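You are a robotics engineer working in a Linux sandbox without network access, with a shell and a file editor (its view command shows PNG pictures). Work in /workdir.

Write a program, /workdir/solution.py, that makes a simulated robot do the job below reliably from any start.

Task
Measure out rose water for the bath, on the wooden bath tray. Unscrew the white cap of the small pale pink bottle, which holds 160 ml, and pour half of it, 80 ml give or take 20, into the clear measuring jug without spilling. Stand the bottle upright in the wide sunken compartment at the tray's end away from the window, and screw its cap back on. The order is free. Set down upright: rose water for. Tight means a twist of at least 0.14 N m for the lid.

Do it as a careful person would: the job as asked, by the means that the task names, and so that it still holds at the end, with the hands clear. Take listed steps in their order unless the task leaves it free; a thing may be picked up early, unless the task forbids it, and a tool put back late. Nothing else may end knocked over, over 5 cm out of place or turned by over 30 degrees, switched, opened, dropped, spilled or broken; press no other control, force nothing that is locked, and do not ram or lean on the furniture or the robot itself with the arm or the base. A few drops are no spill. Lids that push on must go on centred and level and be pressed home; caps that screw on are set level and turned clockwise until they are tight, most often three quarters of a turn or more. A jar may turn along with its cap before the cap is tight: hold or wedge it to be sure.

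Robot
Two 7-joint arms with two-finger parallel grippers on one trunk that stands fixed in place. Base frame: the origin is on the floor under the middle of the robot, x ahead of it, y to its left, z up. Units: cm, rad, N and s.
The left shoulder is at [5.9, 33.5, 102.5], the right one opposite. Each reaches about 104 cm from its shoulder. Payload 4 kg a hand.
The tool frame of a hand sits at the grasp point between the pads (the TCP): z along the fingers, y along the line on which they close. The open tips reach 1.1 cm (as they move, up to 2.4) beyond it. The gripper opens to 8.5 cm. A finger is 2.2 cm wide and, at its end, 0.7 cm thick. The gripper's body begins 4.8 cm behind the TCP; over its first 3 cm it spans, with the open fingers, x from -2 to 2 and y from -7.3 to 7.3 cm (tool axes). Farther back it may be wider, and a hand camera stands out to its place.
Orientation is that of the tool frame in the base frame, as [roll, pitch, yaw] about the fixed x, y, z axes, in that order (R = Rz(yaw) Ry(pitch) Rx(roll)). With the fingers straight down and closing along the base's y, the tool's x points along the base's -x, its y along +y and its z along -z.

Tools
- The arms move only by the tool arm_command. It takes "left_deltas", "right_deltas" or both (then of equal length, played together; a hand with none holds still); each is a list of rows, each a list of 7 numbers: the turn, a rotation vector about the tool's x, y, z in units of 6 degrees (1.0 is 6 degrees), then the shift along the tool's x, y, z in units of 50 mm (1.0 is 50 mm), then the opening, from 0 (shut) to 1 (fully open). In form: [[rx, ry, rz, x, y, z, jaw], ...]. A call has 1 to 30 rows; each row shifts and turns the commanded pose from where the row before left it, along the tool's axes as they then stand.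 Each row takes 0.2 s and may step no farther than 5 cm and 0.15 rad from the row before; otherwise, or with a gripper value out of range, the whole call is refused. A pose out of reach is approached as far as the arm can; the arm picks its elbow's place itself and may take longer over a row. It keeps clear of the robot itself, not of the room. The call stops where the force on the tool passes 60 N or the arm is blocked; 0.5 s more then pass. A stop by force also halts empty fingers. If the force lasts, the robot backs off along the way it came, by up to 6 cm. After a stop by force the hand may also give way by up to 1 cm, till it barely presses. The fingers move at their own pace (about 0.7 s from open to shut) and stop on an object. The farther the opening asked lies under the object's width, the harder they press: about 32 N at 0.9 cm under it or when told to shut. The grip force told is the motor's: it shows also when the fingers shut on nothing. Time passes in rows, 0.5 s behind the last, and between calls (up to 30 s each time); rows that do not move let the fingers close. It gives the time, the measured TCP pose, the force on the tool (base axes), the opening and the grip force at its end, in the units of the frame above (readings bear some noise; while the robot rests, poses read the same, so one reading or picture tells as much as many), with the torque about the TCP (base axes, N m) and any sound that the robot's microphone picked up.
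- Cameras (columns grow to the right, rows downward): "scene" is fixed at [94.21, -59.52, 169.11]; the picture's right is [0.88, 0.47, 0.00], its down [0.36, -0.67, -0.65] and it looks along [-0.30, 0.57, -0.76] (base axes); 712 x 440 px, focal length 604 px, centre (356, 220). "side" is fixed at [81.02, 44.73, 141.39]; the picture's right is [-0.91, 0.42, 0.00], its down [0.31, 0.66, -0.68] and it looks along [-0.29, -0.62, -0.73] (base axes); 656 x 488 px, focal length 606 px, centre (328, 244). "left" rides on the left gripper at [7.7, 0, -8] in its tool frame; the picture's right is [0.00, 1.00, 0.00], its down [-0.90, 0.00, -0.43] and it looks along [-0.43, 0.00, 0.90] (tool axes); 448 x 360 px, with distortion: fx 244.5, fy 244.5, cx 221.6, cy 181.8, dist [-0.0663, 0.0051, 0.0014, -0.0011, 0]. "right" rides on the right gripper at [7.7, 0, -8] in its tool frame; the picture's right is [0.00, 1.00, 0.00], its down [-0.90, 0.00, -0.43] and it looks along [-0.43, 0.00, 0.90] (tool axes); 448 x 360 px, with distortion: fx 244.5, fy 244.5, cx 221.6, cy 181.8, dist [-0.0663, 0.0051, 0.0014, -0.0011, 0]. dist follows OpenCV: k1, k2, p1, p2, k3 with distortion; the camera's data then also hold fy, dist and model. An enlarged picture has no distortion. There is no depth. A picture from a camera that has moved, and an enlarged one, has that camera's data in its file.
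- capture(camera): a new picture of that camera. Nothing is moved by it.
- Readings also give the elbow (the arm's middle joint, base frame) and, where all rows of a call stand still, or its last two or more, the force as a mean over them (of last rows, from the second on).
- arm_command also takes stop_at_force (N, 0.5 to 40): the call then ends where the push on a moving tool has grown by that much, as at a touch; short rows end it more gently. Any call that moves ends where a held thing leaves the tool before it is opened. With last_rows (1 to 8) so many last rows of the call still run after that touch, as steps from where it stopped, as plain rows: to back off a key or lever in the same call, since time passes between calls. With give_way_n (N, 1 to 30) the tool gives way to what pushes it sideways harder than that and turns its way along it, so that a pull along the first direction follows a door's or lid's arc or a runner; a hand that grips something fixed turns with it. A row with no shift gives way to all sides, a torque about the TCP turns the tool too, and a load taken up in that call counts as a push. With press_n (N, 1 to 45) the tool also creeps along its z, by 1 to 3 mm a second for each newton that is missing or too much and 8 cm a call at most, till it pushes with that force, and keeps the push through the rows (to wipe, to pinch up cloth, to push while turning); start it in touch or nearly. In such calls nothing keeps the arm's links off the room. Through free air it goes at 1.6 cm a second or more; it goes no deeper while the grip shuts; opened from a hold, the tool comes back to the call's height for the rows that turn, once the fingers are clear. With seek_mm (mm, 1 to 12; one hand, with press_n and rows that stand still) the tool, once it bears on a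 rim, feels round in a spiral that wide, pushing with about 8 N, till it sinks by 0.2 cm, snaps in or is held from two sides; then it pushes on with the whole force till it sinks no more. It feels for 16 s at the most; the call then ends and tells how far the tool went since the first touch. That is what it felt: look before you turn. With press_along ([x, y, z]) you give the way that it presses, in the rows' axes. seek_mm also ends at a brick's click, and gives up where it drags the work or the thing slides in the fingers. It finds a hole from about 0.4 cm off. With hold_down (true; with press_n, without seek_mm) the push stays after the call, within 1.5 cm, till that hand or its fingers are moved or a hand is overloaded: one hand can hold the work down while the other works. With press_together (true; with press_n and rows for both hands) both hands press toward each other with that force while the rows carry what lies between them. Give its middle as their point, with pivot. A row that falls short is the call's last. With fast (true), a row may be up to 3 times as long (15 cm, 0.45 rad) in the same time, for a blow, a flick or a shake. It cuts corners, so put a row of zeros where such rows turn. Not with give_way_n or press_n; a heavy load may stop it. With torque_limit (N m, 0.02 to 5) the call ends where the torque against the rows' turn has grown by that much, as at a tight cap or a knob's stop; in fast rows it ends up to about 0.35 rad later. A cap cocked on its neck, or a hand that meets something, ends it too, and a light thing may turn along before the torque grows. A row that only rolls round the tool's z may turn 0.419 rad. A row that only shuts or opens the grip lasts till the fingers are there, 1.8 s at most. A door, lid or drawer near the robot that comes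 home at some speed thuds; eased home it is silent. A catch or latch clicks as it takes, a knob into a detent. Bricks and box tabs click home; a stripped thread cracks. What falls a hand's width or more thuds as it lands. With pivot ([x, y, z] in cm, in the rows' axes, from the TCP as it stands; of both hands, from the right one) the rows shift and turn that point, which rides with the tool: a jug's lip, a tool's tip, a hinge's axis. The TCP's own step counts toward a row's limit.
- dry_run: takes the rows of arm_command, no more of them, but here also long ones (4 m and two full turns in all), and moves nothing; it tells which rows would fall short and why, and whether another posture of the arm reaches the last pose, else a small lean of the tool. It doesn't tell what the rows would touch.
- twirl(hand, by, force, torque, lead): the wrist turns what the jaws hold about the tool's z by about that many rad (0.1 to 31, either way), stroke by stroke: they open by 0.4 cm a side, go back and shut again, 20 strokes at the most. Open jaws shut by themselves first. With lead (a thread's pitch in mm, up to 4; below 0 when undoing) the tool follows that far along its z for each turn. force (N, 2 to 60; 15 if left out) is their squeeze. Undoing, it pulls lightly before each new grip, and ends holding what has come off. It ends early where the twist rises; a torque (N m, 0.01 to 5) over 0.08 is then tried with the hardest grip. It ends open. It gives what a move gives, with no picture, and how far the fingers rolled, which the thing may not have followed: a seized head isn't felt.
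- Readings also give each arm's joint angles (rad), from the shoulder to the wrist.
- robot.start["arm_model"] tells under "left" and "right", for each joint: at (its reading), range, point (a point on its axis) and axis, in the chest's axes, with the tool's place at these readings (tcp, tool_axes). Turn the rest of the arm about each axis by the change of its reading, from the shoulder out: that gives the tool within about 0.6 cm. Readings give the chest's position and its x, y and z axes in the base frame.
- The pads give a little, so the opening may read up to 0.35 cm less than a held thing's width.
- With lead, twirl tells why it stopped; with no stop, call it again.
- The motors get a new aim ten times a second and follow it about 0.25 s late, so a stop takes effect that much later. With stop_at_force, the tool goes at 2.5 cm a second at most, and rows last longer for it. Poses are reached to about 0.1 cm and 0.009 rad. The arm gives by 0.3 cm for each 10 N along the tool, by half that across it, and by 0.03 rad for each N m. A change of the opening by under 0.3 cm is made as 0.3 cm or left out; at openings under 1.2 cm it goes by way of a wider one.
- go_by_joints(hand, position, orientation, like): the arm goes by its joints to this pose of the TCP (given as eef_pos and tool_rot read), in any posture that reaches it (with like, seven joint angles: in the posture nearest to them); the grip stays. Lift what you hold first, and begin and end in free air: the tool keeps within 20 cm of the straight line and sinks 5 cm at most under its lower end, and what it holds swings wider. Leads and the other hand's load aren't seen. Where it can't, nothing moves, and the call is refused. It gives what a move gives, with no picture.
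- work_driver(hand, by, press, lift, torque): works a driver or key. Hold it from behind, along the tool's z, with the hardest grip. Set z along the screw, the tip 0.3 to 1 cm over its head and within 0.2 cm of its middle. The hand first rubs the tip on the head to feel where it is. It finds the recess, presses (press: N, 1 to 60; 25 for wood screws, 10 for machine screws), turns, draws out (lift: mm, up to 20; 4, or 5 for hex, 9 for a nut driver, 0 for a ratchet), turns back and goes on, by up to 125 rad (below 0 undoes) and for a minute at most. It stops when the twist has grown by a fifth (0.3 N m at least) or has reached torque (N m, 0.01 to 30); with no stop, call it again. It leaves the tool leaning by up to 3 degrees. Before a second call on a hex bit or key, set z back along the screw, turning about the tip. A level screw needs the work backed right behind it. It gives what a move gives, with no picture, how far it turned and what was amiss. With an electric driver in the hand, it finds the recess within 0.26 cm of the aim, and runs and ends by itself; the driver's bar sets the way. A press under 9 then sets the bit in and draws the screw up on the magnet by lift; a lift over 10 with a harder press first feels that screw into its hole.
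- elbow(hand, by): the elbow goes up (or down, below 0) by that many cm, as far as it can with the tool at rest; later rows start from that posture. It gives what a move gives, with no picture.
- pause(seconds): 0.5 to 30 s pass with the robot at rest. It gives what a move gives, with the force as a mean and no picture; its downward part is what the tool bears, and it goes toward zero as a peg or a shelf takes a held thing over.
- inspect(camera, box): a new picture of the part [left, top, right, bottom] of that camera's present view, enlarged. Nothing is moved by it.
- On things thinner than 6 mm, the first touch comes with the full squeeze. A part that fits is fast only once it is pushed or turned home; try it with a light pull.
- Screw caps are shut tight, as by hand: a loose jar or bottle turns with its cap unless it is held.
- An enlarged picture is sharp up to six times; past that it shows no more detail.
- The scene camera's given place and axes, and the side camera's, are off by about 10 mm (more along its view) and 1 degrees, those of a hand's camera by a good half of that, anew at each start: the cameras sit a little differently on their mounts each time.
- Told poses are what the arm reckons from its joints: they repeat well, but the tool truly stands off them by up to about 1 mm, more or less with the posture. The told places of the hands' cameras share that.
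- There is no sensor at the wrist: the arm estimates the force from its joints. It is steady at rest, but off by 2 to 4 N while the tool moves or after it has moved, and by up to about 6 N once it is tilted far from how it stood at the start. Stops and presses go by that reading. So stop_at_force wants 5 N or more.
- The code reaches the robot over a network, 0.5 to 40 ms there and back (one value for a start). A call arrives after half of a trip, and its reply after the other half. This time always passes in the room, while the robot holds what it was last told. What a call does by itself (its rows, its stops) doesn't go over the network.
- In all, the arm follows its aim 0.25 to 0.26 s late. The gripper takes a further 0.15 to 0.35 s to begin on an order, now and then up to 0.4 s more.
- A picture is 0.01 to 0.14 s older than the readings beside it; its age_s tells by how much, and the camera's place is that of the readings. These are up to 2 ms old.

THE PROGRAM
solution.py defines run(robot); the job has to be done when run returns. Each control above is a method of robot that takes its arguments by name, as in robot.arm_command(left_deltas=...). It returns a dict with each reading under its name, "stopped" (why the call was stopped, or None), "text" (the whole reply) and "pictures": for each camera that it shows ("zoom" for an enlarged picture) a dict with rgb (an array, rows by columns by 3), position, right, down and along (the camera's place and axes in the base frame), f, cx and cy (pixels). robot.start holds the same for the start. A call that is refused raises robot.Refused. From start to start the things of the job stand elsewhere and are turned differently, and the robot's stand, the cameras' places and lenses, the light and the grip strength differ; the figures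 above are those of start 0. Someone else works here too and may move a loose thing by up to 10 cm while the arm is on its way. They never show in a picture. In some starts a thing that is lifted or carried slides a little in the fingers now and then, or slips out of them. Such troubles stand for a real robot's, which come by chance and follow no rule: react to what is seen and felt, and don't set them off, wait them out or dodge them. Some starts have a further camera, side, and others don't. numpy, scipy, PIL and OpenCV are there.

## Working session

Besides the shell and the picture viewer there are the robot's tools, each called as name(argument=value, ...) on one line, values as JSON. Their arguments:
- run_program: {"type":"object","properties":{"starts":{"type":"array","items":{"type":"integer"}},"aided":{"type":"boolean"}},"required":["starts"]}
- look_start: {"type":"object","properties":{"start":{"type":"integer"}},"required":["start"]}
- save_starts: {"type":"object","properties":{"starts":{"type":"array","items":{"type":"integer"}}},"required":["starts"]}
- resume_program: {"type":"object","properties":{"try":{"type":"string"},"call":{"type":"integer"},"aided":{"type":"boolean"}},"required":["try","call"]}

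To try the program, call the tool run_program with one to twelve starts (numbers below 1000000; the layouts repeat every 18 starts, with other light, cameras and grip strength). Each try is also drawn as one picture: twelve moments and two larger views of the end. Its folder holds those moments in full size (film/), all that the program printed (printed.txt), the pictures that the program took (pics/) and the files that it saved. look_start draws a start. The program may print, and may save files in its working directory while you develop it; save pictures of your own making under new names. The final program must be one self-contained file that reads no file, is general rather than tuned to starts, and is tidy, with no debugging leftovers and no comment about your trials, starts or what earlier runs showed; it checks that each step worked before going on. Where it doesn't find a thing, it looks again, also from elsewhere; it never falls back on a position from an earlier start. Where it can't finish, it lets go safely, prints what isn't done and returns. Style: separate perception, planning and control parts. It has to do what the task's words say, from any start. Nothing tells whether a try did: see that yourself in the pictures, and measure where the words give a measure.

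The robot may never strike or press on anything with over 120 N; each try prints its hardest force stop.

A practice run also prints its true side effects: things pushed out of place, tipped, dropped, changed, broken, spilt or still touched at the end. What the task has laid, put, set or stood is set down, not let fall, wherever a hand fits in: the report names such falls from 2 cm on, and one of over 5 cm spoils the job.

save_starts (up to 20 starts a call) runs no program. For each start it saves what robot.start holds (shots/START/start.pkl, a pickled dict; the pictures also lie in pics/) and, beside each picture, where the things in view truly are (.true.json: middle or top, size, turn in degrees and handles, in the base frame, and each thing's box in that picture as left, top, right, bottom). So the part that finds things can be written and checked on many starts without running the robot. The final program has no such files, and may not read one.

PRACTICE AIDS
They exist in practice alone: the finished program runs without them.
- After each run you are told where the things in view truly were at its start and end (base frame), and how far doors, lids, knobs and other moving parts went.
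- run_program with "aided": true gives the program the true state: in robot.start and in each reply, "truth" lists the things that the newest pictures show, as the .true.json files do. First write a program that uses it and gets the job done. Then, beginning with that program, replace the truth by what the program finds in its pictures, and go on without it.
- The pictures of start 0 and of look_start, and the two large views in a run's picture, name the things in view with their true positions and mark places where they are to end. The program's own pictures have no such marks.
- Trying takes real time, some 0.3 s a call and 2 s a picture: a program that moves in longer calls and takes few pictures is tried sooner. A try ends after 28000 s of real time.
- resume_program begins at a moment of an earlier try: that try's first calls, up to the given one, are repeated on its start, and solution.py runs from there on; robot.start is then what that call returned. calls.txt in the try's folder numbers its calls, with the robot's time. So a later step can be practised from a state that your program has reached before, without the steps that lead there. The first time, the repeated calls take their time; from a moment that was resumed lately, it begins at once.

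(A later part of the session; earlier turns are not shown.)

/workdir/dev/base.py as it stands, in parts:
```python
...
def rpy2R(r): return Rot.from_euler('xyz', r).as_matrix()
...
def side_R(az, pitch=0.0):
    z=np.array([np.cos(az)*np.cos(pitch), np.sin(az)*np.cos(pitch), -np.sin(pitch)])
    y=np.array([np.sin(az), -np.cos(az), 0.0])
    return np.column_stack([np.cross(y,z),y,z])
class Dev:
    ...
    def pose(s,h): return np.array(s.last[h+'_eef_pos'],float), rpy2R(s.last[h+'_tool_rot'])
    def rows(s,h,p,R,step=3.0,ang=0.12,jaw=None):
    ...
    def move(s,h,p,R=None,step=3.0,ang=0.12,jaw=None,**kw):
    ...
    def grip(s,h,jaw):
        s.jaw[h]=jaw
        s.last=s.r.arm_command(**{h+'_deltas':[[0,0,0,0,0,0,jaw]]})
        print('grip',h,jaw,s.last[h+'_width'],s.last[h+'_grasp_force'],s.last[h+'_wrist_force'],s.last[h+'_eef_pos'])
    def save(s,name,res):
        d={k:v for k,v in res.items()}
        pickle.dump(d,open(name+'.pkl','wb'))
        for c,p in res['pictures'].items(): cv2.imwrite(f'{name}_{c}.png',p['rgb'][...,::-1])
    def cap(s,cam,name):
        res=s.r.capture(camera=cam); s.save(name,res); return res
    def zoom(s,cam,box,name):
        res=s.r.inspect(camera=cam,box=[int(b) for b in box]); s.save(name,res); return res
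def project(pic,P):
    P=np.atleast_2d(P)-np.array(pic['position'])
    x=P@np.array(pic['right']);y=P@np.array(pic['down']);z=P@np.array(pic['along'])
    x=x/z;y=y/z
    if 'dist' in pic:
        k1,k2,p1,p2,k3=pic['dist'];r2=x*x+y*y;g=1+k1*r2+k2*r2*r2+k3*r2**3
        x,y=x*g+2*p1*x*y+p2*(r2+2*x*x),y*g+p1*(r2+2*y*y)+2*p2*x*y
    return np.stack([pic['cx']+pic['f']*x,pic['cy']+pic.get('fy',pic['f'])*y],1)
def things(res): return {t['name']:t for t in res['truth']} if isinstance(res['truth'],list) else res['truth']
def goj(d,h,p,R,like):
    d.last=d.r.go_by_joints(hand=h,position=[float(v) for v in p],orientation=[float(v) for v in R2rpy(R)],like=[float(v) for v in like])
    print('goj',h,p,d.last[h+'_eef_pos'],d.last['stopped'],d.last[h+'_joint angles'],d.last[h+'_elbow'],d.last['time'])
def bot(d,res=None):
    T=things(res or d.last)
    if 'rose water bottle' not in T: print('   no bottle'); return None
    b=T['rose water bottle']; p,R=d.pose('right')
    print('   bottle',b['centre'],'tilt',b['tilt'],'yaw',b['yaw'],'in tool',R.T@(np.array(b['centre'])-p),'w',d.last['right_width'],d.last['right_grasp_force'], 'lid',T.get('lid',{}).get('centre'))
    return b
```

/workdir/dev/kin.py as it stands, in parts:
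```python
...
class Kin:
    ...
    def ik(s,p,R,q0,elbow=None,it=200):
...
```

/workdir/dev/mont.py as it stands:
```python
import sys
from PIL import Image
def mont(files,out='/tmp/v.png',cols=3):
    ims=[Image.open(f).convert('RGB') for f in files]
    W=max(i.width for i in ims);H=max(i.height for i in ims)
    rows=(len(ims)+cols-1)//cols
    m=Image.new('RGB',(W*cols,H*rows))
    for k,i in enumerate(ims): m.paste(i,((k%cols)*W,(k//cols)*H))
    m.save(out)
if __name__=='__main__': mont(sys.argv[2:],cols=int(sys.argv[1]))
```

```bash
cd /workdir; cat >> dev/base.py <<'EOF'
import builtins
_log=open('log.txt','w')
def print(*a,**k):
    builtins.print(*a,**k,file=_log); _log.flush()
def down_R(yaw):
    x=np.array([np.cos(yaw),np.sin(yaw),0]);z=np.array([0,0,-1.]);return np.column_stack([x,np.cross(z,x),z])
def zoom_at(d,cam,P,half,name):
    pic=d.r.start['pictures'][cam]; u=project(pic,np.array(P,float))[0]; H,W=pic['rgb'].shape[:2]
    a=half*W/H
    x=np.clip(u[0],a,W-a);y=np.clip(u[1],half,H-half)
    return d.zoom(cam,[x-a,y-half,x+a,y+half],name)
EOF
cat > dev/e4.py <<'EOF'
def run(robot):
    d=Dev(robot)
    K=Kin(robot.start,'right');KL=Kin(robot.start,'left')
    T=things(robot.start)
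    b=np.array(T['rose water bottle']['centre'])
    c=np.array(T["bath tray's end compartment"]['top'])
    az=np.radians(30)
    R=side_R(az,np.radians(40))
    p=b-R[:,2]*22
    q,e,P=K.ik(p,R,[0.2,1.4,-0.1,1.5,0.2,-1,0.1],elbow=np.array([30,-33,140]))
    goj(d,'right',p,R,q)
    d.cap('right','a1')
    R=side_R(az,np.radians(5))
    d.move('right',b-R[:,2]*10,R,jaw=0.85)
    d.move('right',b,R,step=2)
    d.grip('right',0.0); bot(d)
    c=c+[0,2,0]
    for tgt in [b+[0,0,2.5],c+[0,0,11.7],c+[0,0,7.4]]:
        d.move('right',tgt,R,step=1); B=bot(d)
        if d.last['stopped']: return
    d.cap('right','a2')
    lid=np.array(things(d.last)['lid']['centre'])
    RL=down_R(az+np.pi)
    d.move('left',lid+[0,0,15],RL,jaw=0.55); d.cap('left','l1')
    d.move('left',lid+[0,0,4],RL,step=2); d.cap('left','l2');d.cap('right','r2')
    d.move('left',lid+[0,0,1.3],RL,step=1); d.cap('left','l3');d.cap('right','r3')
    d.grip('left',0.0); d.cap('left','l4');d.cap('right','r4')
    zoom_at(d,'scene',lid,60,'zs'); zoom_at(d,'side',lid,90,'zd')
    for k in range(3):
        d.last=robot.twirl(hand='left',by=-3.0,force=30,lead=-3,torque=1.5)
        print(d.last['text']); print(things(d.last).get('lid')); bot(d)
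        d.cap('right',f't{k}')
        if d.last['left_width']<2.9: break
    d.move('left',d.pose('left')[0]+[0,0,3],step=1)
    d.cap('right','u');d.cap('left','ul'); print(things(d.last).get('lid'))
EOF
cat dev/base.py dev/kin.py dev/e4.py > solution.py
```

```text
(no output)
```

run_program(starts=[0], aided=true)

```text
start 0: the program ran to its end; ended at 49 s after 29 calls; force stops 0; side effects: rose water is still touched; rose water/cap is still touched; picture: runs/005_start0/film.png
truly, at the start (base frame, cm): rose water bottle middle [76.2, -3.7, 66.2], turned 140.0 degrees; measuring jug middle [81.2, 6.0, 64.6], turned 0.0 degrees; bath tray's end compartment top [68.0, 1.0, 57.0], turned -90.0 degrees; lid middle [76.2, -3.7, 73.1], turned 140.0 degrees
truly, at the end (base frame, cm): rose water bottle middle [68.1, 3.1, 64.4], turned 140.0 degrees; measuring jug middle [81.2, 6.0, 64.6], turned 0.0 degrees; bath tray's end compartment top [68.0, 1.0, 57.0], turned -90.0 degrees; lid middle [68.1, 3.1, 75.1], turned 72.0 degrees; strawberry middle [92.4, -2.4, 60.3], turned 70.0 degrees; bunch of grapes middle [93.8, 1.7, 60.9], turned -80.0 degrees; snack plate middle [94.8, -1.2, 59.8], turned -90.0 degrees; cheese slice middle [94.5, -6.1, 60.2], turned -83.0 degrees; cheese slice middle [94.5, -6.3, 60.6], turned -78.0 degrees; strawberry middle [97.0, -1.4, 60.3], turned -78.0 degrees; chocolate bar middle [100.5, -2.3, 60.4], turned -101.0 degrees; bath tray middle [99.4, 1.0, 58.0], turned -90.0 degrees; crumpled wrapper middle [102.8, 8.6, 59.9], turned -80.0 degrees; crumpled tissue middle [105.4, 4.1, 60.4], turned -20.0 degrees; crumpled tissue middle [107.8, 8.8, 60.4], turned -60.0 degrees; orange slice middle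 [109.6, 2.5, 73.3], turned -97.0 degrees
truly, parts that move: wire book rest turns from 0 (shut) to 35 (open) degrees: -0 at the start, -0 to -0 on the way, -0 at the end
```

```bash
cd /workdir/runs/005_start0; grep -v '^chest\|^right_\|elbow' log.txt | cut -c1-330 | tail -52;  python3 /workdir/dev/mont.py 4 l1_left.png l2_left.png l3_left.png l4_left.png a2_right.png r4_right.png u_right.png ul_left.png; cp /tmp/v.png /tmp/v1.png; python3 /workdir/dev/mont.py 2 zs_zoom.png zd_zoom.png
```

```text
goj right [ 61.605 -12.126  80.341] [61.64, -12.1, 80.29] None [0.12, 0.834, -0.18, 2.14, 0.201, -0.67, 0.133] [37.01, -29.81, 130.8] 7.6
move right [67.573 -8.681 67.072] err [0.047 0.021 0.098] [-0.211  0.101  0.42 ] stop None F [2.0, 0.2, 2.2] q [0.058, 1.642, -0.222, 1.714, 0.443, -1.581, 0.286] t 9.4
move right [76.2 -3.7 66.2] err [-0.12  0.02  0.02] [-0.011 -0.03  -0.007] stop None F [1.7, 0.7, -0.1] q [0.131, 1.658, -0.262, 1.395, 0.389, -1.302, 0.209] t 11.0
grip right 0.0 4.68 31.6 [1.6, 0.6, 0.2] [76.08, -3.71, 66.23]
   bottle [76.2, -3.6, 66.2] tilt 0 yaw 140.0 in tool [-0.016 -0.036  0.161] w 4.68 31.6 lid [76.2, -3.6, 73.1]
move right [76.2 -3.7 68.7] err [ 0.02  0.01 -0.09] [-0.114 -0.088  0.028] stop None F [3.8, 0.8, -2.1] q [0.126, 1.602, -0.269, 1.45, 0.377, -1.299, 0.218] t 14.0
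   bottle [76.3, -3.6, 68.6] tilt 0 yaw 140.0 in tool [ 0.    -0.038  0.115] w 4.68 31.0 lid [76.3, -3.6, 75.5]
move right [68.   3.  68.7] err [-0.04  0.   -0.03] [ 0.387 -0.087 -0.063] stop None F [2.6, 0.2, -0.7] q [0.255, 1.62, -0.349, 1.609, 0.244, -1.477, 0.361] t 16.7
   bottle [68.0, 3.1, 68.6] tilt 0 yaw 140.0 in tool [-0.062 -0.066  0.091] w 4.68 31.1 lid [68.0, 3.1, 75.6]
move right [68.   3.  64.4] err [-0.06 -0.02  0.05] [-0.127  0.084 -0.041] stop None F [1.9, 0.6, 1.7] q [0.272, 1.719, -0.335, 1.501, 0.255, -1.478, 0.346] t 18.3
   bottle [68.0, 3.0, 64.4] tilt 0 yaw 140.0 in tool [-0.045  0.013  0.066] w 4.68 31.4 lid [68.0, 3.1, 71.4]
move left [68.   3.1 86.4] err [-0.04 -0.09  0.1 ] [ 0.024 -0.229  0.115] stop None F [1.2, -0.9, -0.9] q [0.349, 1.136, -0.421, 0.583, 0.384, 1.466, 2.044] t 21.6
move left [68.   3.1 75.4] err [-0.1   0.08 -0.08] [-0.092  0.286  0.115] stop None F [1.3, -1.0, -0.2] q [0.332, 1.246, -0.403, 0.703, 0.4, 1.248, 2.019] t 24.1
move left [68.   3.1 72.7] err [0.01 0.01 0.06] [-0.206 -0.114 -0.401] stop None F [1.1, -1.9, -0.2] q [0.337, 1.281, -0.393, 0.707, 0.407, 1.208, 2.004] t 25.3
grip left 0.0 2.73 31.3 [1.6, -1.1, -1.1] [68.05, 3.1, 72.72]
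time: 39.4
left_eef_pos: [68.12, 3.15, 72.9]
left_tool_rot: [3.138, -0.002, 0.387]
left_wrist_force: [1.2, 0.1, -0.8]
left_mean force: [1.1, -0.05, -0.99]
left_torque: [-0.04, 0.29, -0.1]
left_width: 4.12
left_grasp_force: 0.0
left_joint angles: [0.485, 1.241, 0.129, 0.73, -0.134, 1.173, -0.778]
fingers rolled: -3.002
strokes: 2
{'name': 'lid', 'centre': [68.0, 3.1, 71.5], 'size': [2.8, 2.8, 1.6], 'yaw': -48.0, 'tilt': 0, 'foot_top_z': [70.7, 72.4]}
   bottle [68.1, 3.1, 64.4] tilt 0 yaw 140.0 in tool [-0.048 -0.023  0.145] w 4.68 31.2 lid [68.0, 3.1, 71.5]
time: 47.8
left_eef_pos: [68.1, 3.17, 73.48]
left_tool_rot: [-3.14, 0.004, 2.482]
left_wrist_force: [1.0, -1.1, -1.0]
left_torque: [0.22, 0.23, -0.06]
left_width: 2.73
left_grasp_force: 31.6
left_joint angles: [0.592, 1.253, 0.483, 0.744, -0.492, 1.223, -2.731]
fingers rolled: -2.094
strokes: 2
stopped: it has come off its thread and is still held
{'name': 'lid', 'centre': [68.1, 3.1, 72.1], 'size': [2.8, 2.8, 1.6], 'yaw': 72.0, 'tilt': 0, 'foot_top_z': [71.3, 72.9]}
   bottle [68.1, 3.1, 64.4] tilt 0 yaw 140.0 in tool [-0.047 -0.032  0.15 ] w 4.68 31.6 lid [68.1, 3.1, 72.1]
move left [68.1   3.17 76.48] err [-0.03  0.02  0.04] [0. 0. 0.] stop None F [0.9, -0.8, -0.3] q [0.592, 1.213, 0.49, 0.733, -0.482, 1.271, -2.737] t 48.9
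{'name': 'lid', 'centre': [68.1, 3.1, 75.1], 'size': [2.8, 2.8, 1.6], 'yaw': 72.0, 'tilt': 0, 'foot_top_z': [74.3, 75.9]}
```

View /tmp/v1.png

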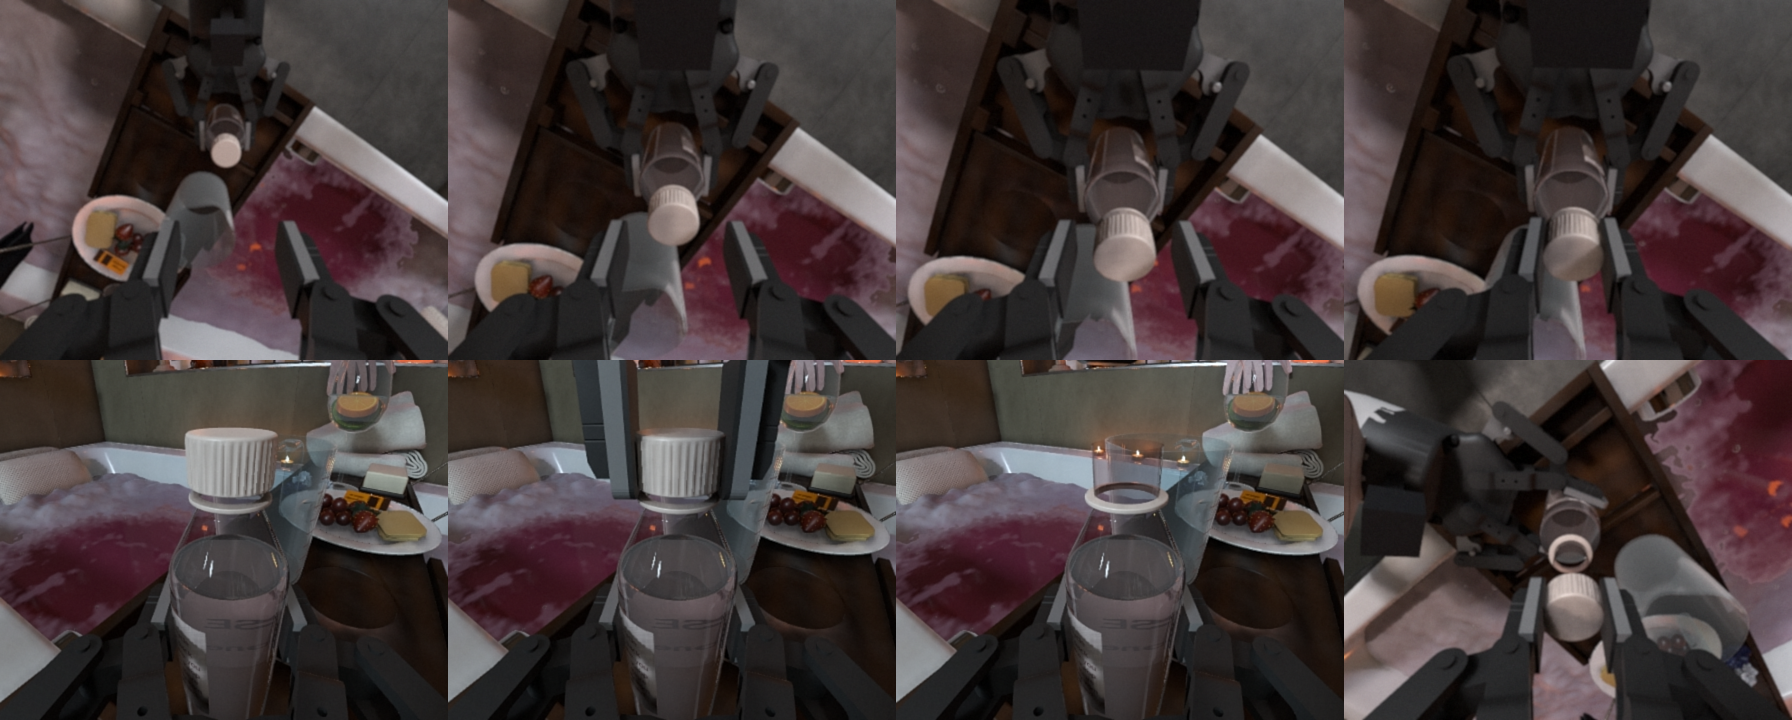

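View /tmp/v.png

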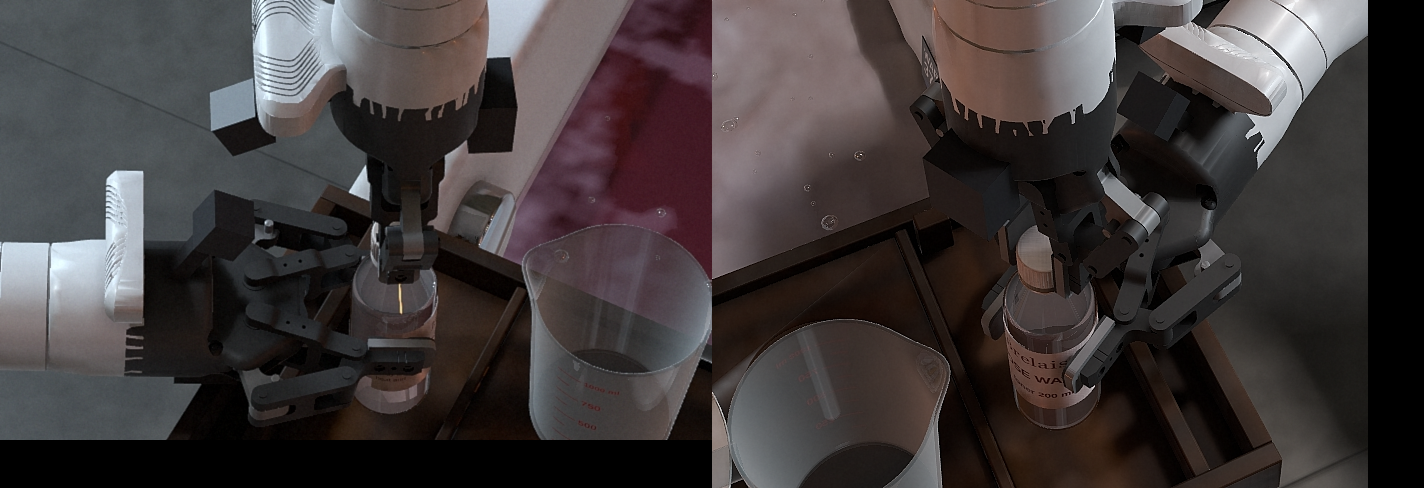

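```bash
cd /workdir; tail -3 runs/005_start0/calls.txt; cat > dev/e5.py <<'EOF'
def path(d,h,poses,**kw):
    p0,R0=d.pose(h); rows=[]
    for p,R in poses:
        w=Rot.from_matrix(R0.T@R).as_rotvec()
        rows.append([float(v) for v in [*(w/np.radians(6)),*(R0.T@(p-p0)/5),d.jaw[h]]]); p0,R0=p,R
    for i in range(0,len(rows),30):
        d.last=d.r.arm_command(**{h+'_deltas':rows[i:i+30]},**kw)
        if d.last['stopped']: print('STOP',d.last['stopped']); break
    print('path',d.last[h+'_eef_pos'],d.last[h+'_wrist_force'],d.last[h+'_torque'],d.last[h+'_joint angles'],d.last['time'],[l for l in d.last['text'].split('\n') if not l.startswith(('left_','right_','chest','time'))])
def run(robot):
    d=Dev(robot); d.jaw={'left':0,'right':0}
    p0,R0=d.pose('right')
    d.zoom('right',[112,50,336,230],'lev0')
    d.move('left',d.pose('left')[0]+[-8,14,10],step=2)
    lip_t=R0.T@np.array([0,0,7.4])+np.array([0,-1.0,0])
    az=np.radians(20)
    Rb=side_R(az,np.radians(5))
    ax=np.array([np.cos(az),np.sin(az),0]); u=np.array([-np.sin(az),np.cos(az),0])
    jug=np.array([80.0,6,70.4])
    def pose(th):
        R=Rot.from_rotvec(-ax*np.radians(th)).as_matrix()@Rb
        back=np.interp(th,[0,40,65,90],[9,6,2.2,2.0]); up=np.interp(th,[0,40,65,90],[8,7,4.5,3.0])
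        return jug-u*back+[0,0,up]-R@lip_t,R
    d.move('right',p0+[0,0,6],step=1.5)
    d.move('right',*pose(0),step=1.5)
    path(d,'right',[pose(t) for t in np.arange(3,61,3)])
    d.cap('right','p60')
    prev=60
    for th in (66,70,74,77,80,83):
        path(d,'right',[pose(t) for t in np.arange(prev+1,th+.1,1)]); prev=th
        d.cap('right',f'p{th}a')
        d.last=robot.pause(seconds=3); print(th,d.last['right_mean force'],d.last['right_torque'],[l for l in d.last['text'].split('\n') if not l.startswith(('left_','right_','chest','time'))]); bot(d)
        d.cap('right',f'p{th}b')
        if th in (70,83): zoom_at(d,'scene',jug,50,f'zs{th}')
    path(d,'right',[pose(t) for t in np.arange(80,-1,-4)])
    d.cap('right','after'); zoom_at(d,'scene',jug-[0,0,5],40,'zs_after'); zoom_at(d,'side',jug-[0,0,5],60,'zd_after')
    print(d.last['truth'])
EOF
cat dev/base.py dev/kin.py dev/e5.py > solution.py
```

```text
27 48.9 s arm_command
28 48.9 s capture
29 49.0 s capture
```

resume_program(try="runs/005_start0", call=27, aided=true)

```text
start 0: the program crashed; ended at 71 s after 14 calls; force stops 0; side effects: rose water tipped; jug was pushed out of place; rose water is still touched; rose water/cap is still touched; picture: runs/006_start0/film.png
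truly, at the start (base frame, cm): rose water bottle middle [76.2, -3.7, 66.2], turned 140.0 degrees; measuring jug middle [81.2, 6.0, 64.6], turned 0.0 degrees; bath tray's end compartment top [68.0, 1.0, 57.0], turned -90.0 degrees; lid middle [76.2, -3.7, 73.1], turned 140.0 degrees
truly, at the end (base frame, cm): rose water bottle middle [83.2, -2.9, 73.0], turned 148.0 degrees; measuring jug middle [84.1, 6.4, 64.6], turned 32.0 degrees; bath tray's end compartment top [68.0, 1.0, 57.0], turned -90.0 degrees; lid middle [60.0, 17.1, 85.2], turned 71.0 degrees; strawberry middle [92.4, -2.4, 60.3], turned 70.0 degrees; bunch of grapes middle [93.8, 1.7, 60.9], turned -80.0 degrees; cheese slice middle [94.5, -6.3, 60.6], turned -78.0 degrees; cheese slice middle [94.5, -6.1, 60.2], turned -83.0 degrees; snack plate middle [94.8, -1.2, 59.8], turned -90.0 degrees; strawberry middle [97.0, -1.4, 60.3], turned -78.0 degrees; chocolate bar middle [100.5, -2.3, 60.4], turned -101.0 degrees; bath tray middle [99.4, 1.0, 58.0], turned -90.0 degrees; crumpled wrapper middle [102.8, 8.6, 59.9], turned -80.0 degrees; crumpled tissue middle [105.4, 4.1, 60.4], turned -20.0 degrees; orange slice middle [109.6, 2.5, 73.3], turned -97.0 degrees; wine glass middle [111.2, 2.6, 69.7], turned -90.0 degrees
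truly, parts that move: wire book rest turns from 0 (shut) to 35 (open) degrees: -0 at the start, -0 to -0 on the way, -0 at the end
Traceback (most recent call last):
  File "solution.py", line 142, in run
    if th in (70,83): zoom_at(d,'scene',jug,50,f'zs{th}')
                      ~~~~~~~^^^^^^^^^^^^^^^^^^^^^^^^^^^^
  File "solution.py", line 71, in zoom_at
    pic=d.r.start['pictures'][cam]; u=project(pic,np.array(P,float))[0]; H,W=pic['rgb'].shape[:2]
        ~~~~~~~~~~~~~~~~~~~~~^^^^^
KeyError: 'scene'
```

```bash
cd /workdir/runs/006_start0; cut -c1-330 log.txt; python3 /workdir/dev/mont.py 3 lev0_zoom.png p60_right.png p66a_right.png p66b_right.png p70a_right.png p70b_right.png
```

```text
move left [60.04 17.17 86.52] err [-0.12 -0.03  0.01] [ 0.115 -0.057  0.   ] stop None F [1.6, -2.5, -0.2] q [0.56, 0.791, 0.52, 1.351, -0.412, 1.103, -2.466] t 51.5
move right [67.99  2.99 70.46] err [-0.06 -0.02 -0.02] [ 0.058 -0.115  0.014] stop None F [1.7, 1.9, 0.2] q [0.257, 1.581, -0.358, 1.649, 0.22, -1.484, 0.372] t 52.8
move right [83.408 -3.394 71.   ] err [ 0.052 -0.036 -0.03 ] [0.26  0.084 0.01 ] stop None F [2.2, 2.2, -0.3] q [0.182, 1.59, -0.333, 1.26, 0.155, -1.145, 0.284] t 55.9
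path [83.35, -3.21, 72.62] [1.9, 0.1, -0.2] [0.1, 0.2, 0.11] [0.429, 1.541, 0.016, 1.272, -0.164, -1.201, 1.086] 60.4 ["right joints allow a turn about the tool's z of: [5.411, -3.491]"]
path [83.22, -2.79, 72.7] [1.6, 0.0, 0.4] [0.17, 0.18, 0.23] [0.461, 1.545, 0.047, 1.267, -0.206, -1.201, 1.171] 62.2 ["right joints allow a turn about the tool's z of: [5.585, -3.316]"]
66 [1.56, 0.05, 0.41] [0.18, 0.17, 0.22] []
   bottle [83.3, -2.8, 72.7] tilt 66 yaw 144.0 in tool [-0.009  0.007  0.08 ] w 4.6 29.4 lid [60.0, 17.1, 85.2]
path [83.13, -2.81, 73.0] [2.3, 1.8, -1.2] [0.22, -0.01, -0.04] [0.476, 1.546, 0.073, 1.271, -0.223, -1.215, 1.22] 67.0 ["right joints allow a turn about the tool's z of: [5.585, -3.142]"]
70 [2.33, 1.71, -1.13] [0.22, 0.0, -0.06] []
   bottle [83.2, -2.9, 73.0] tilt 70 yaw 148.0 in tool [-0.066  0.025  0.033] w 4.6 29.2 lid [60.0, 17.1, 85.2]
```

View /tmp/v.png

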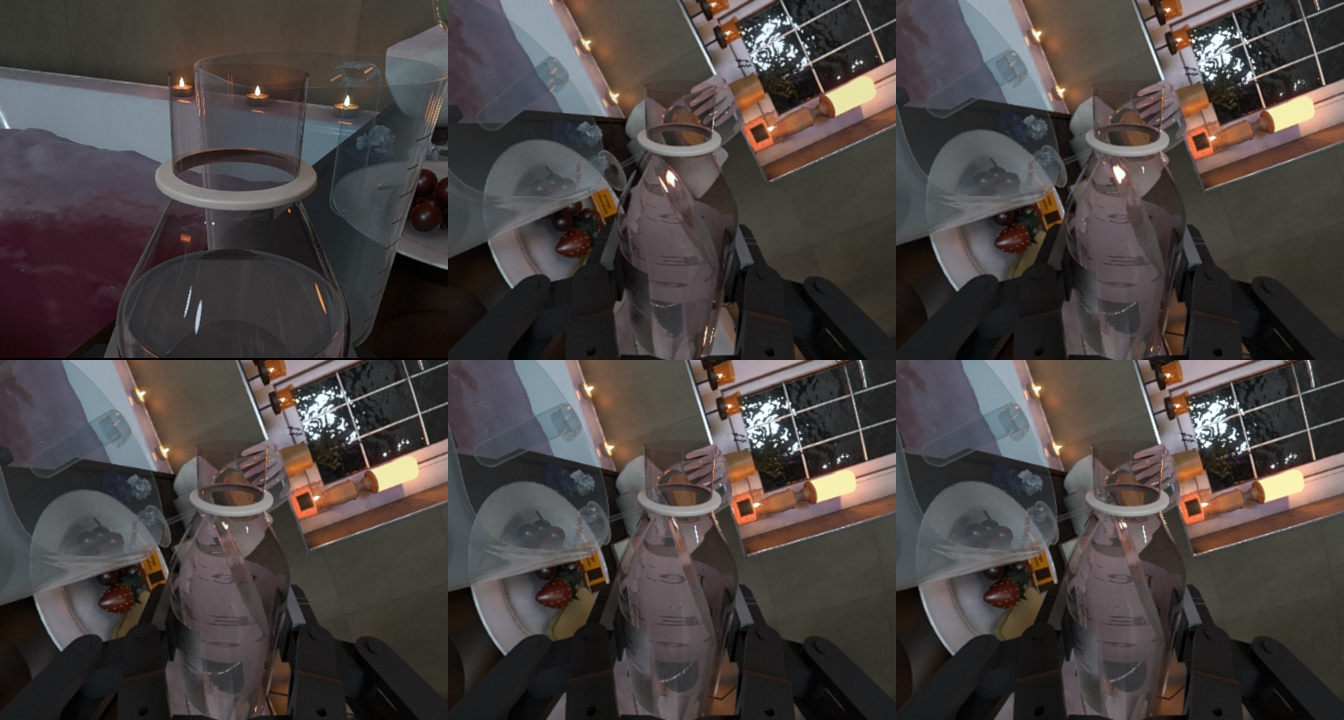

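```bash
cd /workdir; cat > /tmp/t.py <<'EOF'
import sys; sys.path.insert(0,'/workdir/dev')
import os; os.chdir('/tmp')
from base import *; from kin import *
import builtins; print=builtins.print
for s in range(0,18):
    st=pickle.load(open(f'/workdir/shots/{s}/start.pkl','rb'))
    o=[]
    for h in ('right','left'):
        p=st['pictures'][h];R=rpy2R(st[h+'_tool_rot']);t=np.array(st[h+'_eef_pos'])
        o+=[R.T@(p['position']-t),R.T@p['along'],p['f'],p['cx']]
    print(s,*o)
EOF
python3 /tmp/t.py; python3 -c "import torch" ; python3 -c "import sklearn"; python3 -c "import numba"; python3 -c "import cv2; print(cv2.SIFT_create, hasattr(cv2,'ximgproc'))"; free -g
```

```text
0 [ 7.69 -0.01 -7.95] [-0.43  -0.001  0.903] 244.5 221.6 [ 7.654  0.007 -8.015] [-0.428 -0.001  0.904] 244.5 221.6
1 [ 7.686 -0.007 -7.885] [-0.431  0.003  0.902] 244.5 221.6 [ 7.62  -0.012 -8.   ] [-0.431  0.002  0.903] 244.5 221.6
2 [ 7.712 -0.02  -7.918] [-0.431  0.001  0.902] 244.5 221.6 [ 7.75  -0.021 -7.99 ] [-0.431 -0.001  0.903] 244.5 221.6
3 [ 7.72   0.038 -7.88 ] [-0.431 -0.004  0.902] 244.5 221.6 [ 7.754  0.02  -8.006] [-0.43  -0.002  0.903] 244.5 221.6
4 [ 7.726  0.031 -7.895] [-0.431  0.001  0.903] 244.5 221.6 [ 7.732  0.03  -7.998] [-0.431  0.001  0.902] 244.5 221.6
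5 [ 7.704 -0.054 -7.925] [-0.431  0.001  0.902] 244.5 221.6 [ 7.66  -0.013 -8.02 ] [-0.43  -0.001  0.903] 244.5 221.6
6 [ 7.68  -0.012 -7.89 ] [-0.431  0.001  0.902] 244.5 221.6 [ 7.65   0.032 -8.02 ] [-0.431  0.001  0.902] 244.5 221.6
7 [ 7.65 -0.05 -7.93] [-0.431  0.     0.902] 244.5 221.6 [ 7.63  -0.062 -8.01 ] [-0.431  0.     0.902] 244.5 221.6
8 [ 7.71  -0.006 -7.94 ] [-0.431  0.001  0.902] 244.5 221.6 [ 7.74  -0.096 -8.01 ] [-0.431  0.001  0.902] 244.5 221.6
9 [ 7.704 -0.037 -7.935] [-0.429  0.001  0.903] 244.5 221.6 [ 7.7   -0.042 -8.   ] [-0.43  -0.001  0.903] 244.5 221.6
10 [ 7.71  -0.018 -7.95 ] [-0.43  -0.     0.903] 244.5 221.6 [ 7.72   0.002 -8.04 ] [-0.43  -0.001  0.903] 244.5 221.6
11 [ 7.65  -0.011 -7.93 ] [-0.431  0.001  0.902] 244.5 221.6 [ 7.688  0.047 -7.992] [-0.433  0.     0.901] 244.5 221.6
12 [ 7.654  0.052 -7.955] [-0.43  -0.     0.903] 244.5 221.6 [ 7.72  0.04 -7.99] [-0.431 -0.     0.902] 244.5 221.6
13 [ 7.674  0.022 -7.925] [-0.429 -0.     0.903] 244.5 221.6 [ 7.73   0.059 -7.97 ] [-0.43  -0.002  0.903] 244.5 221.6
14 [ 7.72   0.026 -7.93 ] [-0.432  0.     0.902] 244.5 221.6 [ 7.73   0.049 -7.98 ] [-0.432  0.     0.902] 244.5 221.6
15 [ 7.66 -0.01 -7.9 ] [-0.43  -0.     0.903] 244.5 221.6 [ 7.646  0.019 -7.985] [-0.431 -0.     0.902] 244.5 221.6
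16 [ 7.68 -0.   -7.93] [-0.43  -0.001  0.903] 244.5 221.6 [ 7.654 -0.04  -7.975] [-0.43   0.     0.903] 244.5 221.6
17 [ 7.696  0.025 -7.933] [-0.429  0.     0.903] 244.5 221.6 [ 7.7    0.052 -8.02 ] [-0.429  0.002  0.903] 244.5 221.6
<built-in function SIFT_create> False
               total        used        free      shared  buff/cache   available
Mem:               3           0           3           0           0           3
Swap:              0           0           0Traceback (most recent call last):
  File "<string>", line 1, in <module>
    import torch
ModuleNotFoundError: No module named 'torch'
Traceback (most recent call last):
  File "<string>", line 1, in <module>
    import sklearn
ModuleNotFoundError: No module named 'sklearn'
Traceback (most recent call last):
  File "<string>", line 1, in <module>
    import numba
ModuleNotFoundError: No module named 'numba'
```

```bash
cd /workdir; python3 - <<'EOF'
s=open('dev/base.py').read()
s=s.replace("pic=d.r.start['pictures'][cam]; u=","pic=d.fixed(cam); u=")
s=s.replace("    def save(s,name,res):","""    def fixed(s,cam):
        if not hasattr(s,'fx'): s.fx=dict(s.r.start['pictures'])
        if cam not in s.fx: s.fx[cam]=s.r.capture(camera=cam)['pictures'][cam]
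        return s.fx[cam]
    def save(s,name,res):""")
s=s.replace("d={k:v for k,v in res.items()}","d={k:v for k,v in s.last.items()}; d.update(res)")
open('dev/base.py','w').write(s)
s=open('dev/e5.py').read()
s=s.replace("""    d.move('right',p0+[0,0,6],step=1.5)
    d.move('right',*pose(0),step=1.5)
    path(d,'right',[pose(t) for t in np.arange(3,61,3)])
    d.cap('right','p60')
    prev=60
    for th in (66,70,74,77,80,83):""","""    d.move('right',p0+[0,0,15],step=1.5)
    d.move('right',*pose(0),step=1.5)
    path(d,'right',[pose(t) for t in np.arange(3,58,3)])
    d.cap('right','p57')
    prev=57
    for th in (62,66,70,74,77,80,83):""")
s=s.replace("back=np.interp(th,[0,40,65,90],[9,6,2.2,2.0]); up=np.interp(th,[0,40,65,90],[8,7,4.5,3.0])","back=np.interp(th,[0,40,60,90],[8,4,1.8,1.8]); up=np.interp(th,[0,40,60,75,90],[16,11,7,4.5,3.0])")
s=s.replace("if th in (70,83): zoom_at(d,'scene',jug,50,f'zs{th}')","if th in (70,83): zoom_at(d,'scene',jug,50,f'zs{th}')")
s=s.replace("d.cap('right',f'p{th}a')","d.zoom('right',[56,30,336,255],f'p{th}a')").replace("d.cap('right',f'p{th}b')","d.zoom('right',[56,30,336,255],f'p{th}b')")
open('dev/e5.py','w').write(s)
EOF
cat dev/base.py dev/kin.py dev/e5.py > solution.py
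```

```text
(no output)
```

resume_program(try="runs/005_start0", call=27, aided=true)

```text
start 0: the program ran to its end; ended at 100 s after 42 calls; force stops 0; side effects: rose water is still touched; rose water/cap is still touched; picture: runs/007_start0/film.png
truly, at the start (base frame, cm): rose water bottle middle [76.2, -3.7, 66.2], turned 140.0 degrees; measuring jug middle [81.2, 6.0, 64.6], turned 0.0 degrees; bath tray's end compartment top [68.0, 1.0, 57.0], turned -90.0 degrees; lid middle [76.2, -3.7, 73.1], turned 140.0 degrees
truly, at the end (base frame, cm): rose water bottle middle [83.1, -2.5, 79.0], turned 125.0 degrees; measuring jug middle [81.2, 6.0, 64.6], turned 0.0 degrees; bath tray's end compartment top [68.0, 1.0, 57.0], turned -90.0 degrees; lid middle [60.0, 17.1, 85.2], turned 71.0 degrees; strawberry middle [92.4, -2.4, 60.3], turned 70.0 degrees; bunch of grapes middle [93.8, 1.7, 60.9], turned -80.0 degrees; cheese slice middle [94.5, -6.3, 60.6], turned -78.0 degrees; cheese slice middle [94.5, -6.1, 60.2], turned -83.0 degrees; snack plate middle [94.8, -1.2, 59.8], turned -90.0 degrees; strawberry middle [97.0, -1.4, 60.3], turned -78.0 degrees; chocolate bar middle [100.5, -2.3, 60.4], turned -101.0 degrees; orange slice middle [109.6, 2.5, 73.3], turned -97.0 degrees; bath tray middle [99.4, 1.0, 58.0], turned -90.0 degrees; wine glass middle [111.2, 2.6, 69.7], turned -90.0 degrees; lime slice middle [111.3, 2.6, 72.1], turned -95.0 degrees; crumpled wrapper middle [102.8, 8.6, 59.9], turned -80.0 degrees
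```

```bash
cd /workdir/runs/007_start0; grep -v "^\[{" log.txt | cut -c1-170 ; python3 /workdir/dev/mont.py 4 p66b_zoom.png p70b_zoom.png p74a_zoom.png p74b_zoom.png p77a_zoom.png p77b_zoom.png p80a_zoom.png p80b_zoom.png p83a_zoom.png p83b_zoom.png after_right.png
```

```text
move left [60.04 17.17 86.52] err [-0.11 -0.02 -0.01] [-0.    -0.057  0.   ] stop None F [2.1, -2.4, -0.4] q [0.56, 0.792, 0.52, 1.351, -0.412, 1.103, -2.466] t 51.5
move right [67.99  2.99 79.46] err [-0.07 -0.02  0.01] [-0.057 -0.115  0.014] stop None F [2.0, 1.2, 0.3] q [0.234, 1.375, -0.4, 1.82, 0.155, -1.45, 0.394] t 54.0
move right [83.066 -2.455 79.   ] err [ 0.044 -0.015 -0.06 ] [ 0.303  0.199 -0.063] stop None F [2.5, 1.0, -0.3] q [0.169, 1.419, -0.375, 1.41, 0.096, -1.126, 0.342] t 56
path [83.01, -2.26, 74.82] [3.8, -0.1, 1.1] [-0.03, 0.35, 0.31] [0.433, 1.487, -0.012, 1.319, -0.175, -1.192, 1.059] 61.0 ["right joints allow a turn about the tool's z o
path [83.01, -2.33, 74.4] [2.6, 1.1, 0.8] [0.07, 0.26, 0.03] [0.456, 1.503, 0.024, 1.306, -0.197, -1.201, 1.127] 62.6 ["right joints allow a turn about the tool's z of: [
62 [2.64, 1.09, 0.86] [0.06, 0.29, 0.04] []
   bottle [83.1, -2.4, 74.4] tilt 62 yaw 140.0 in tool [-0.105 -0.01   0.061] w 4.6 28.9 lid [60.0, 17.1, 85.2]
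path [83.08, -2.42, 74.34] [2.3, 2.0, -0.5] [0.02, 0.18, -0.12] [0.468, 1.508, 0.049, 1.3, -0.209, -1.203, 1.171] 67.6 ["right joints allow a turn about the tool's z of: 
66 [2.28, 1.62, -1.14] [0.17, 0.07, -0.06] []
   bottle [83.1, -2.4, 74.3] tilt 66 yaw 143.0 in tool [-0.038  0.018  0.04 ] w 4.6 28.7 lid [60.0, 17.1, 85.2]
path [83.03, -2.55, 74.12] [2.0, 0.7, -0.5] [0.08, 0.07, 0.15] [0.482, 1.511, 0.075, 1.302, -0.22, -1.199, 1.215] 72.5 ["right joints allow a turn about the tool's z of: 
70 [2.07, 0.68, -0.54] [0.08, 0.04, 0.15] []
   bottle [83.1, -2.6, 74.1] tilt 70 yaw 148.0 in tool [-0.059  0.014  0.067] w 4.6 29.5 lid [60.0, 17.1, 85.2]
path [83.17, -2.65, 73.95] [3.3, -0.3, -0.5] [0.1, 0.19, 0.29] [0.497, 1.525, 0.106, 1.288, -0.237, -1.203, 1.271] 77.5 ["right joints allow a turn about the tool's z of:
74 [3.35, -0.33, -0.52] [0.11, 0.17, 0.31] []
   bottle [83.2, -2.7, 74.0] tilt 75 yaw 155.0 in tool [-0.054  0.015  0.016] w 4.6 29.1 lid [60.0, 17.1, 85.2]
path [83.1, -2.73, 74.0] [4.1, 1.3, -1.1] [0.28, 0.06, -0.01] [0.508, 1.525, 0.124, 1.293, -0.248, -1.204, 1.304] 82.2 ["right joints allow a turn about the tool's z of: 
77 [4.04, 1.37, -1.25] [0.29, 0.03, -0.01] []
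   bottle [83.2, -2.8, 74.0] tilt 77 yaw 161.0 in tool [-0.068  0.038  0.083] w 4.6 29.5 lid [60.0, 17.1, 85.2]
path [83.2, -2.65, 74.06] [3.1, 0.3, -0.8] [0.13, 0.06, 0.24] [0.52, 1.536, 0.138, 1.278, -0.271, -1.21, 1.344] 86.8 ["right joints allow a turn about the tool's z of: [5
80 [3.13, 0.24, -0.64] [0.13, 0.06, 0.25] []
   bottle [83.3, -2.7, 74.1] tilt 80 yaw 166.0 in tool [-0.068  0.013  0.065] w 4.6 28.5 lid [60.0, 17.1, 85.2]
path [83.12, -2.68, 74.16] [2.3, 0.1, -1.1] [0.1, -0.05, 0.19] [0.531, 1.527, 0.164, 1.292, -0.271, -1.201, 1.382] 91.6 ["right joints allow a turn about the tool's z of:
83 [2.4, 0.47, -1.17] [0.15, -0.03, 0.11] []
   bottle [83.2, -2.7, 74.2] tilt 83 yaw 178.0 in tool [-0.022 -0.006  0.077] w 4.6 29.0 lid [60.0, 17.1, 85.2]
path [83.07, -2.52, 79.03] [2.7, 2.4, -0.6] [0.04, 0.0, -0.15] [0.175, 1.412, -0.375, 1.417, 0.077, -1.124, 0.353] 99.9 ["right joints allow a turn about the tool's z of:
```

View /tmp/v.png

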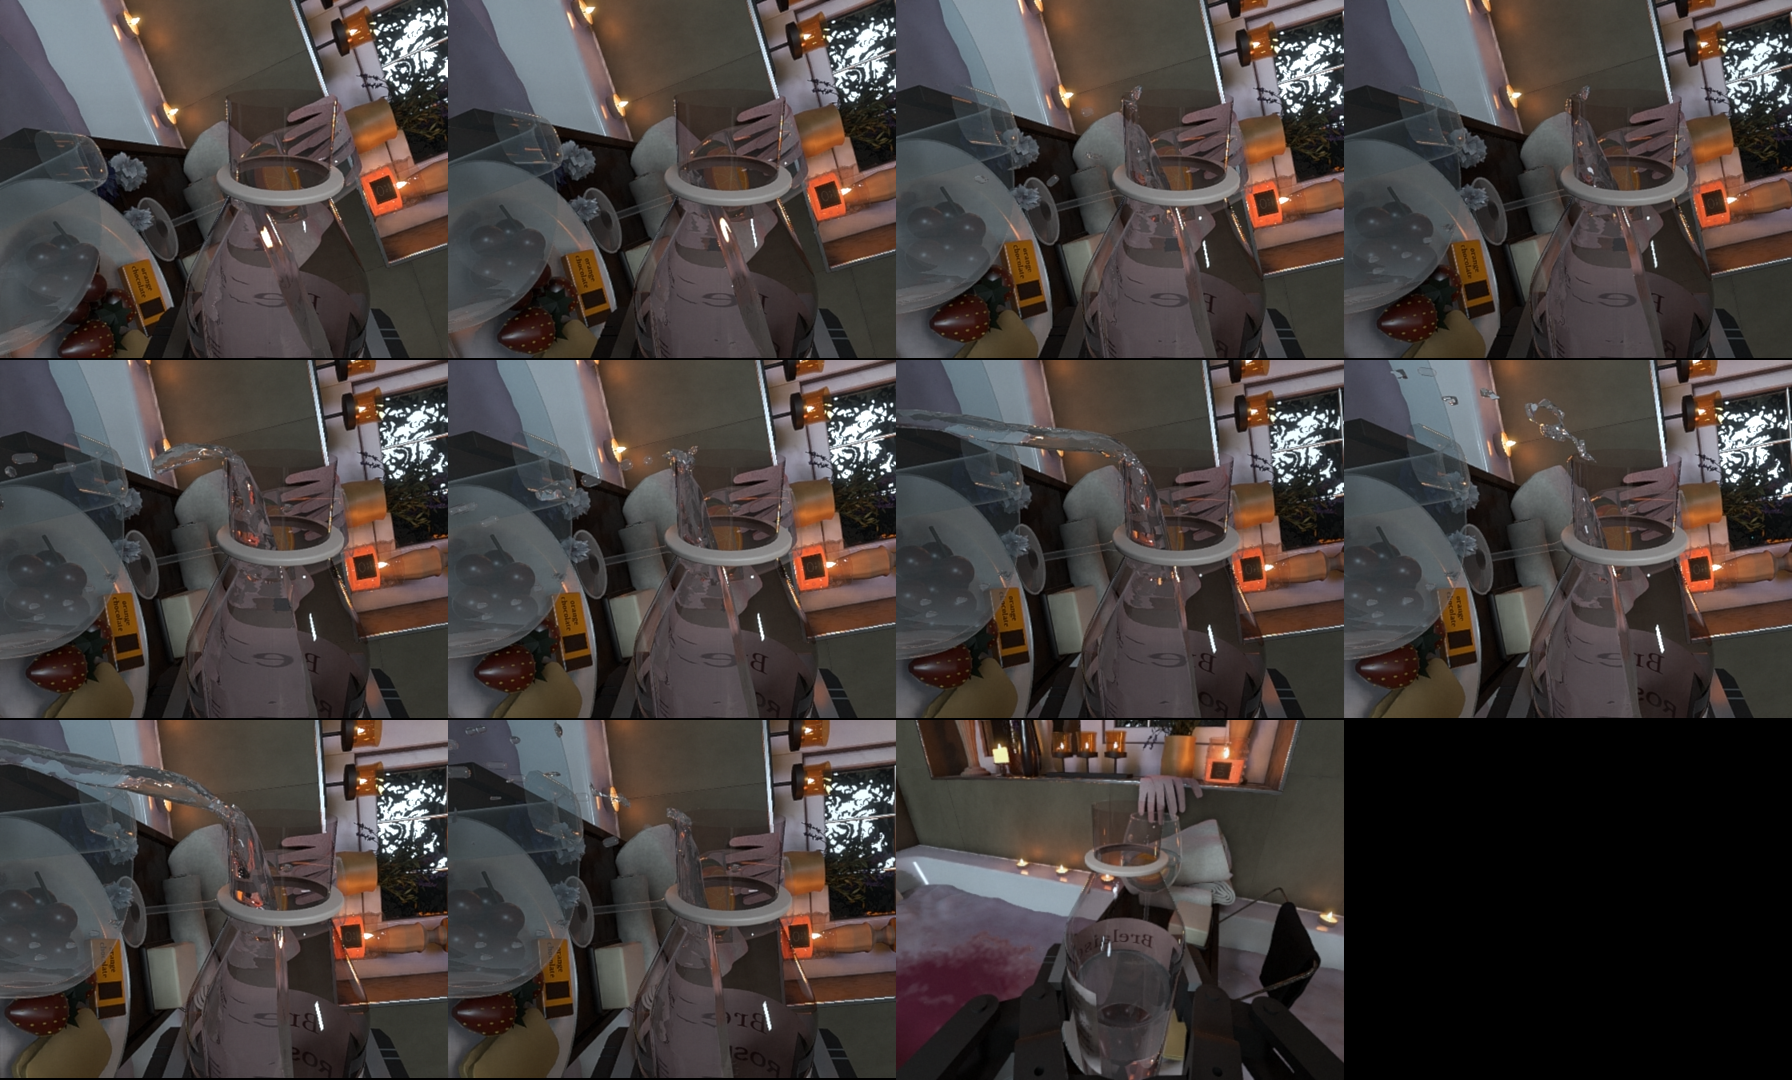

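```bash
cd /workdir/runs/007_start0; python3 /workdir/dev/mont.py 2 zs83_zoom.png zs_after_zoom.png; cd /workdir; cat > dev/e6.py <<'EOF'
def look_pose(target,az,elev,dist):
    R=side_R(az,elev-np.radians(25.5))
    v=R@np.array([-0.43,0,0.903])
    return target-v*dist-R@np.array([7.7,0,-8]),R
def run(robot):
    d=Dev(robot)
    K=Kin(robot.start,'right');KL=Kin(robot.start,'left')
    T=things(robot.start)
    c=np.array(T["bath tray's end compartment"]['top'])
    d.save('v0',robot.start)
    tgt=c+[9,-2,3]
    for i,(az,el,dist) in enumerate([(0,88,40),(70,80,38),(45,62,38),(5,58,36)]):
        p,R=look_pose(tgt,np.radians(az),np.radians(el),dist)
        q,e,P=K.ik(p,R,[0.2,1.0,-0.1,1.5,0.0,0.2 if i<2 else -0.6,0.1],elbow=np.array([30,-33,140]));print(q,e,P[3])
        goj(d,'right',p,R,q)
        r=d.cap('right',f'v{i+1}'); T=things(r); print([T.get(k,{}).get('centre') for k in('rose water bottle','measuring jug')])
    az=np.radians(30)
    R=side_R(az,np.radians(7))
    b=np.array(T['rose water bottle']['centre'])
    d.move('right',b-R[:,2]*13+[0,0,1.5],R,jaw=0.9)
    r=d.cap('right','v5'); T=things(r); print([T.get(k,{}).get('centre') for k in('rose water bottle','measuring jug')])
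    d.zoom('right',[112,20,336,200],'v5z')
    b=np.array(T['rose water bottle']['centre'])
    d.move('right',b-R[:,2]*6,R,step=2)
    r=d.cap('right','v6'); T=things(r); print([T.get(k,{}).get('centre') for k in('rose water bottle','measuring jug')])
    b=np.array(T['rose water bottle']['centre'])
    d.move('right',b,R,step=2)
    r=d.cap('right','v7'); T=things(r); print([T.get(k,{}).get('centre') for k in('rose water bottle','measuring jug')])
    d.grip('right',0.0); bot(d)
    d.cap('right','v8')
    c=c+[0,2,0]
    for tgt in [b+[0,0,3],c+[0,0,12.2],c+[0,0,7.4]]:
        d.move('right',tgt,R,step=1.5); B=bot(d)
        if d.last['stopped']: 
            d.cap('right','slip'); d.last=robot.pause(seconds=1); bot(d); d.cap('right','slip2'); return
    d.cap('right','v9')
    d.zoom('right',[112,40,336,220],'v9z')
    d.zoom('right',[200,60,260,108],'end')
EOF
cat dev/base.py dev/kin.py dev/e6.py > solution.py
```

```text
(no output)
```

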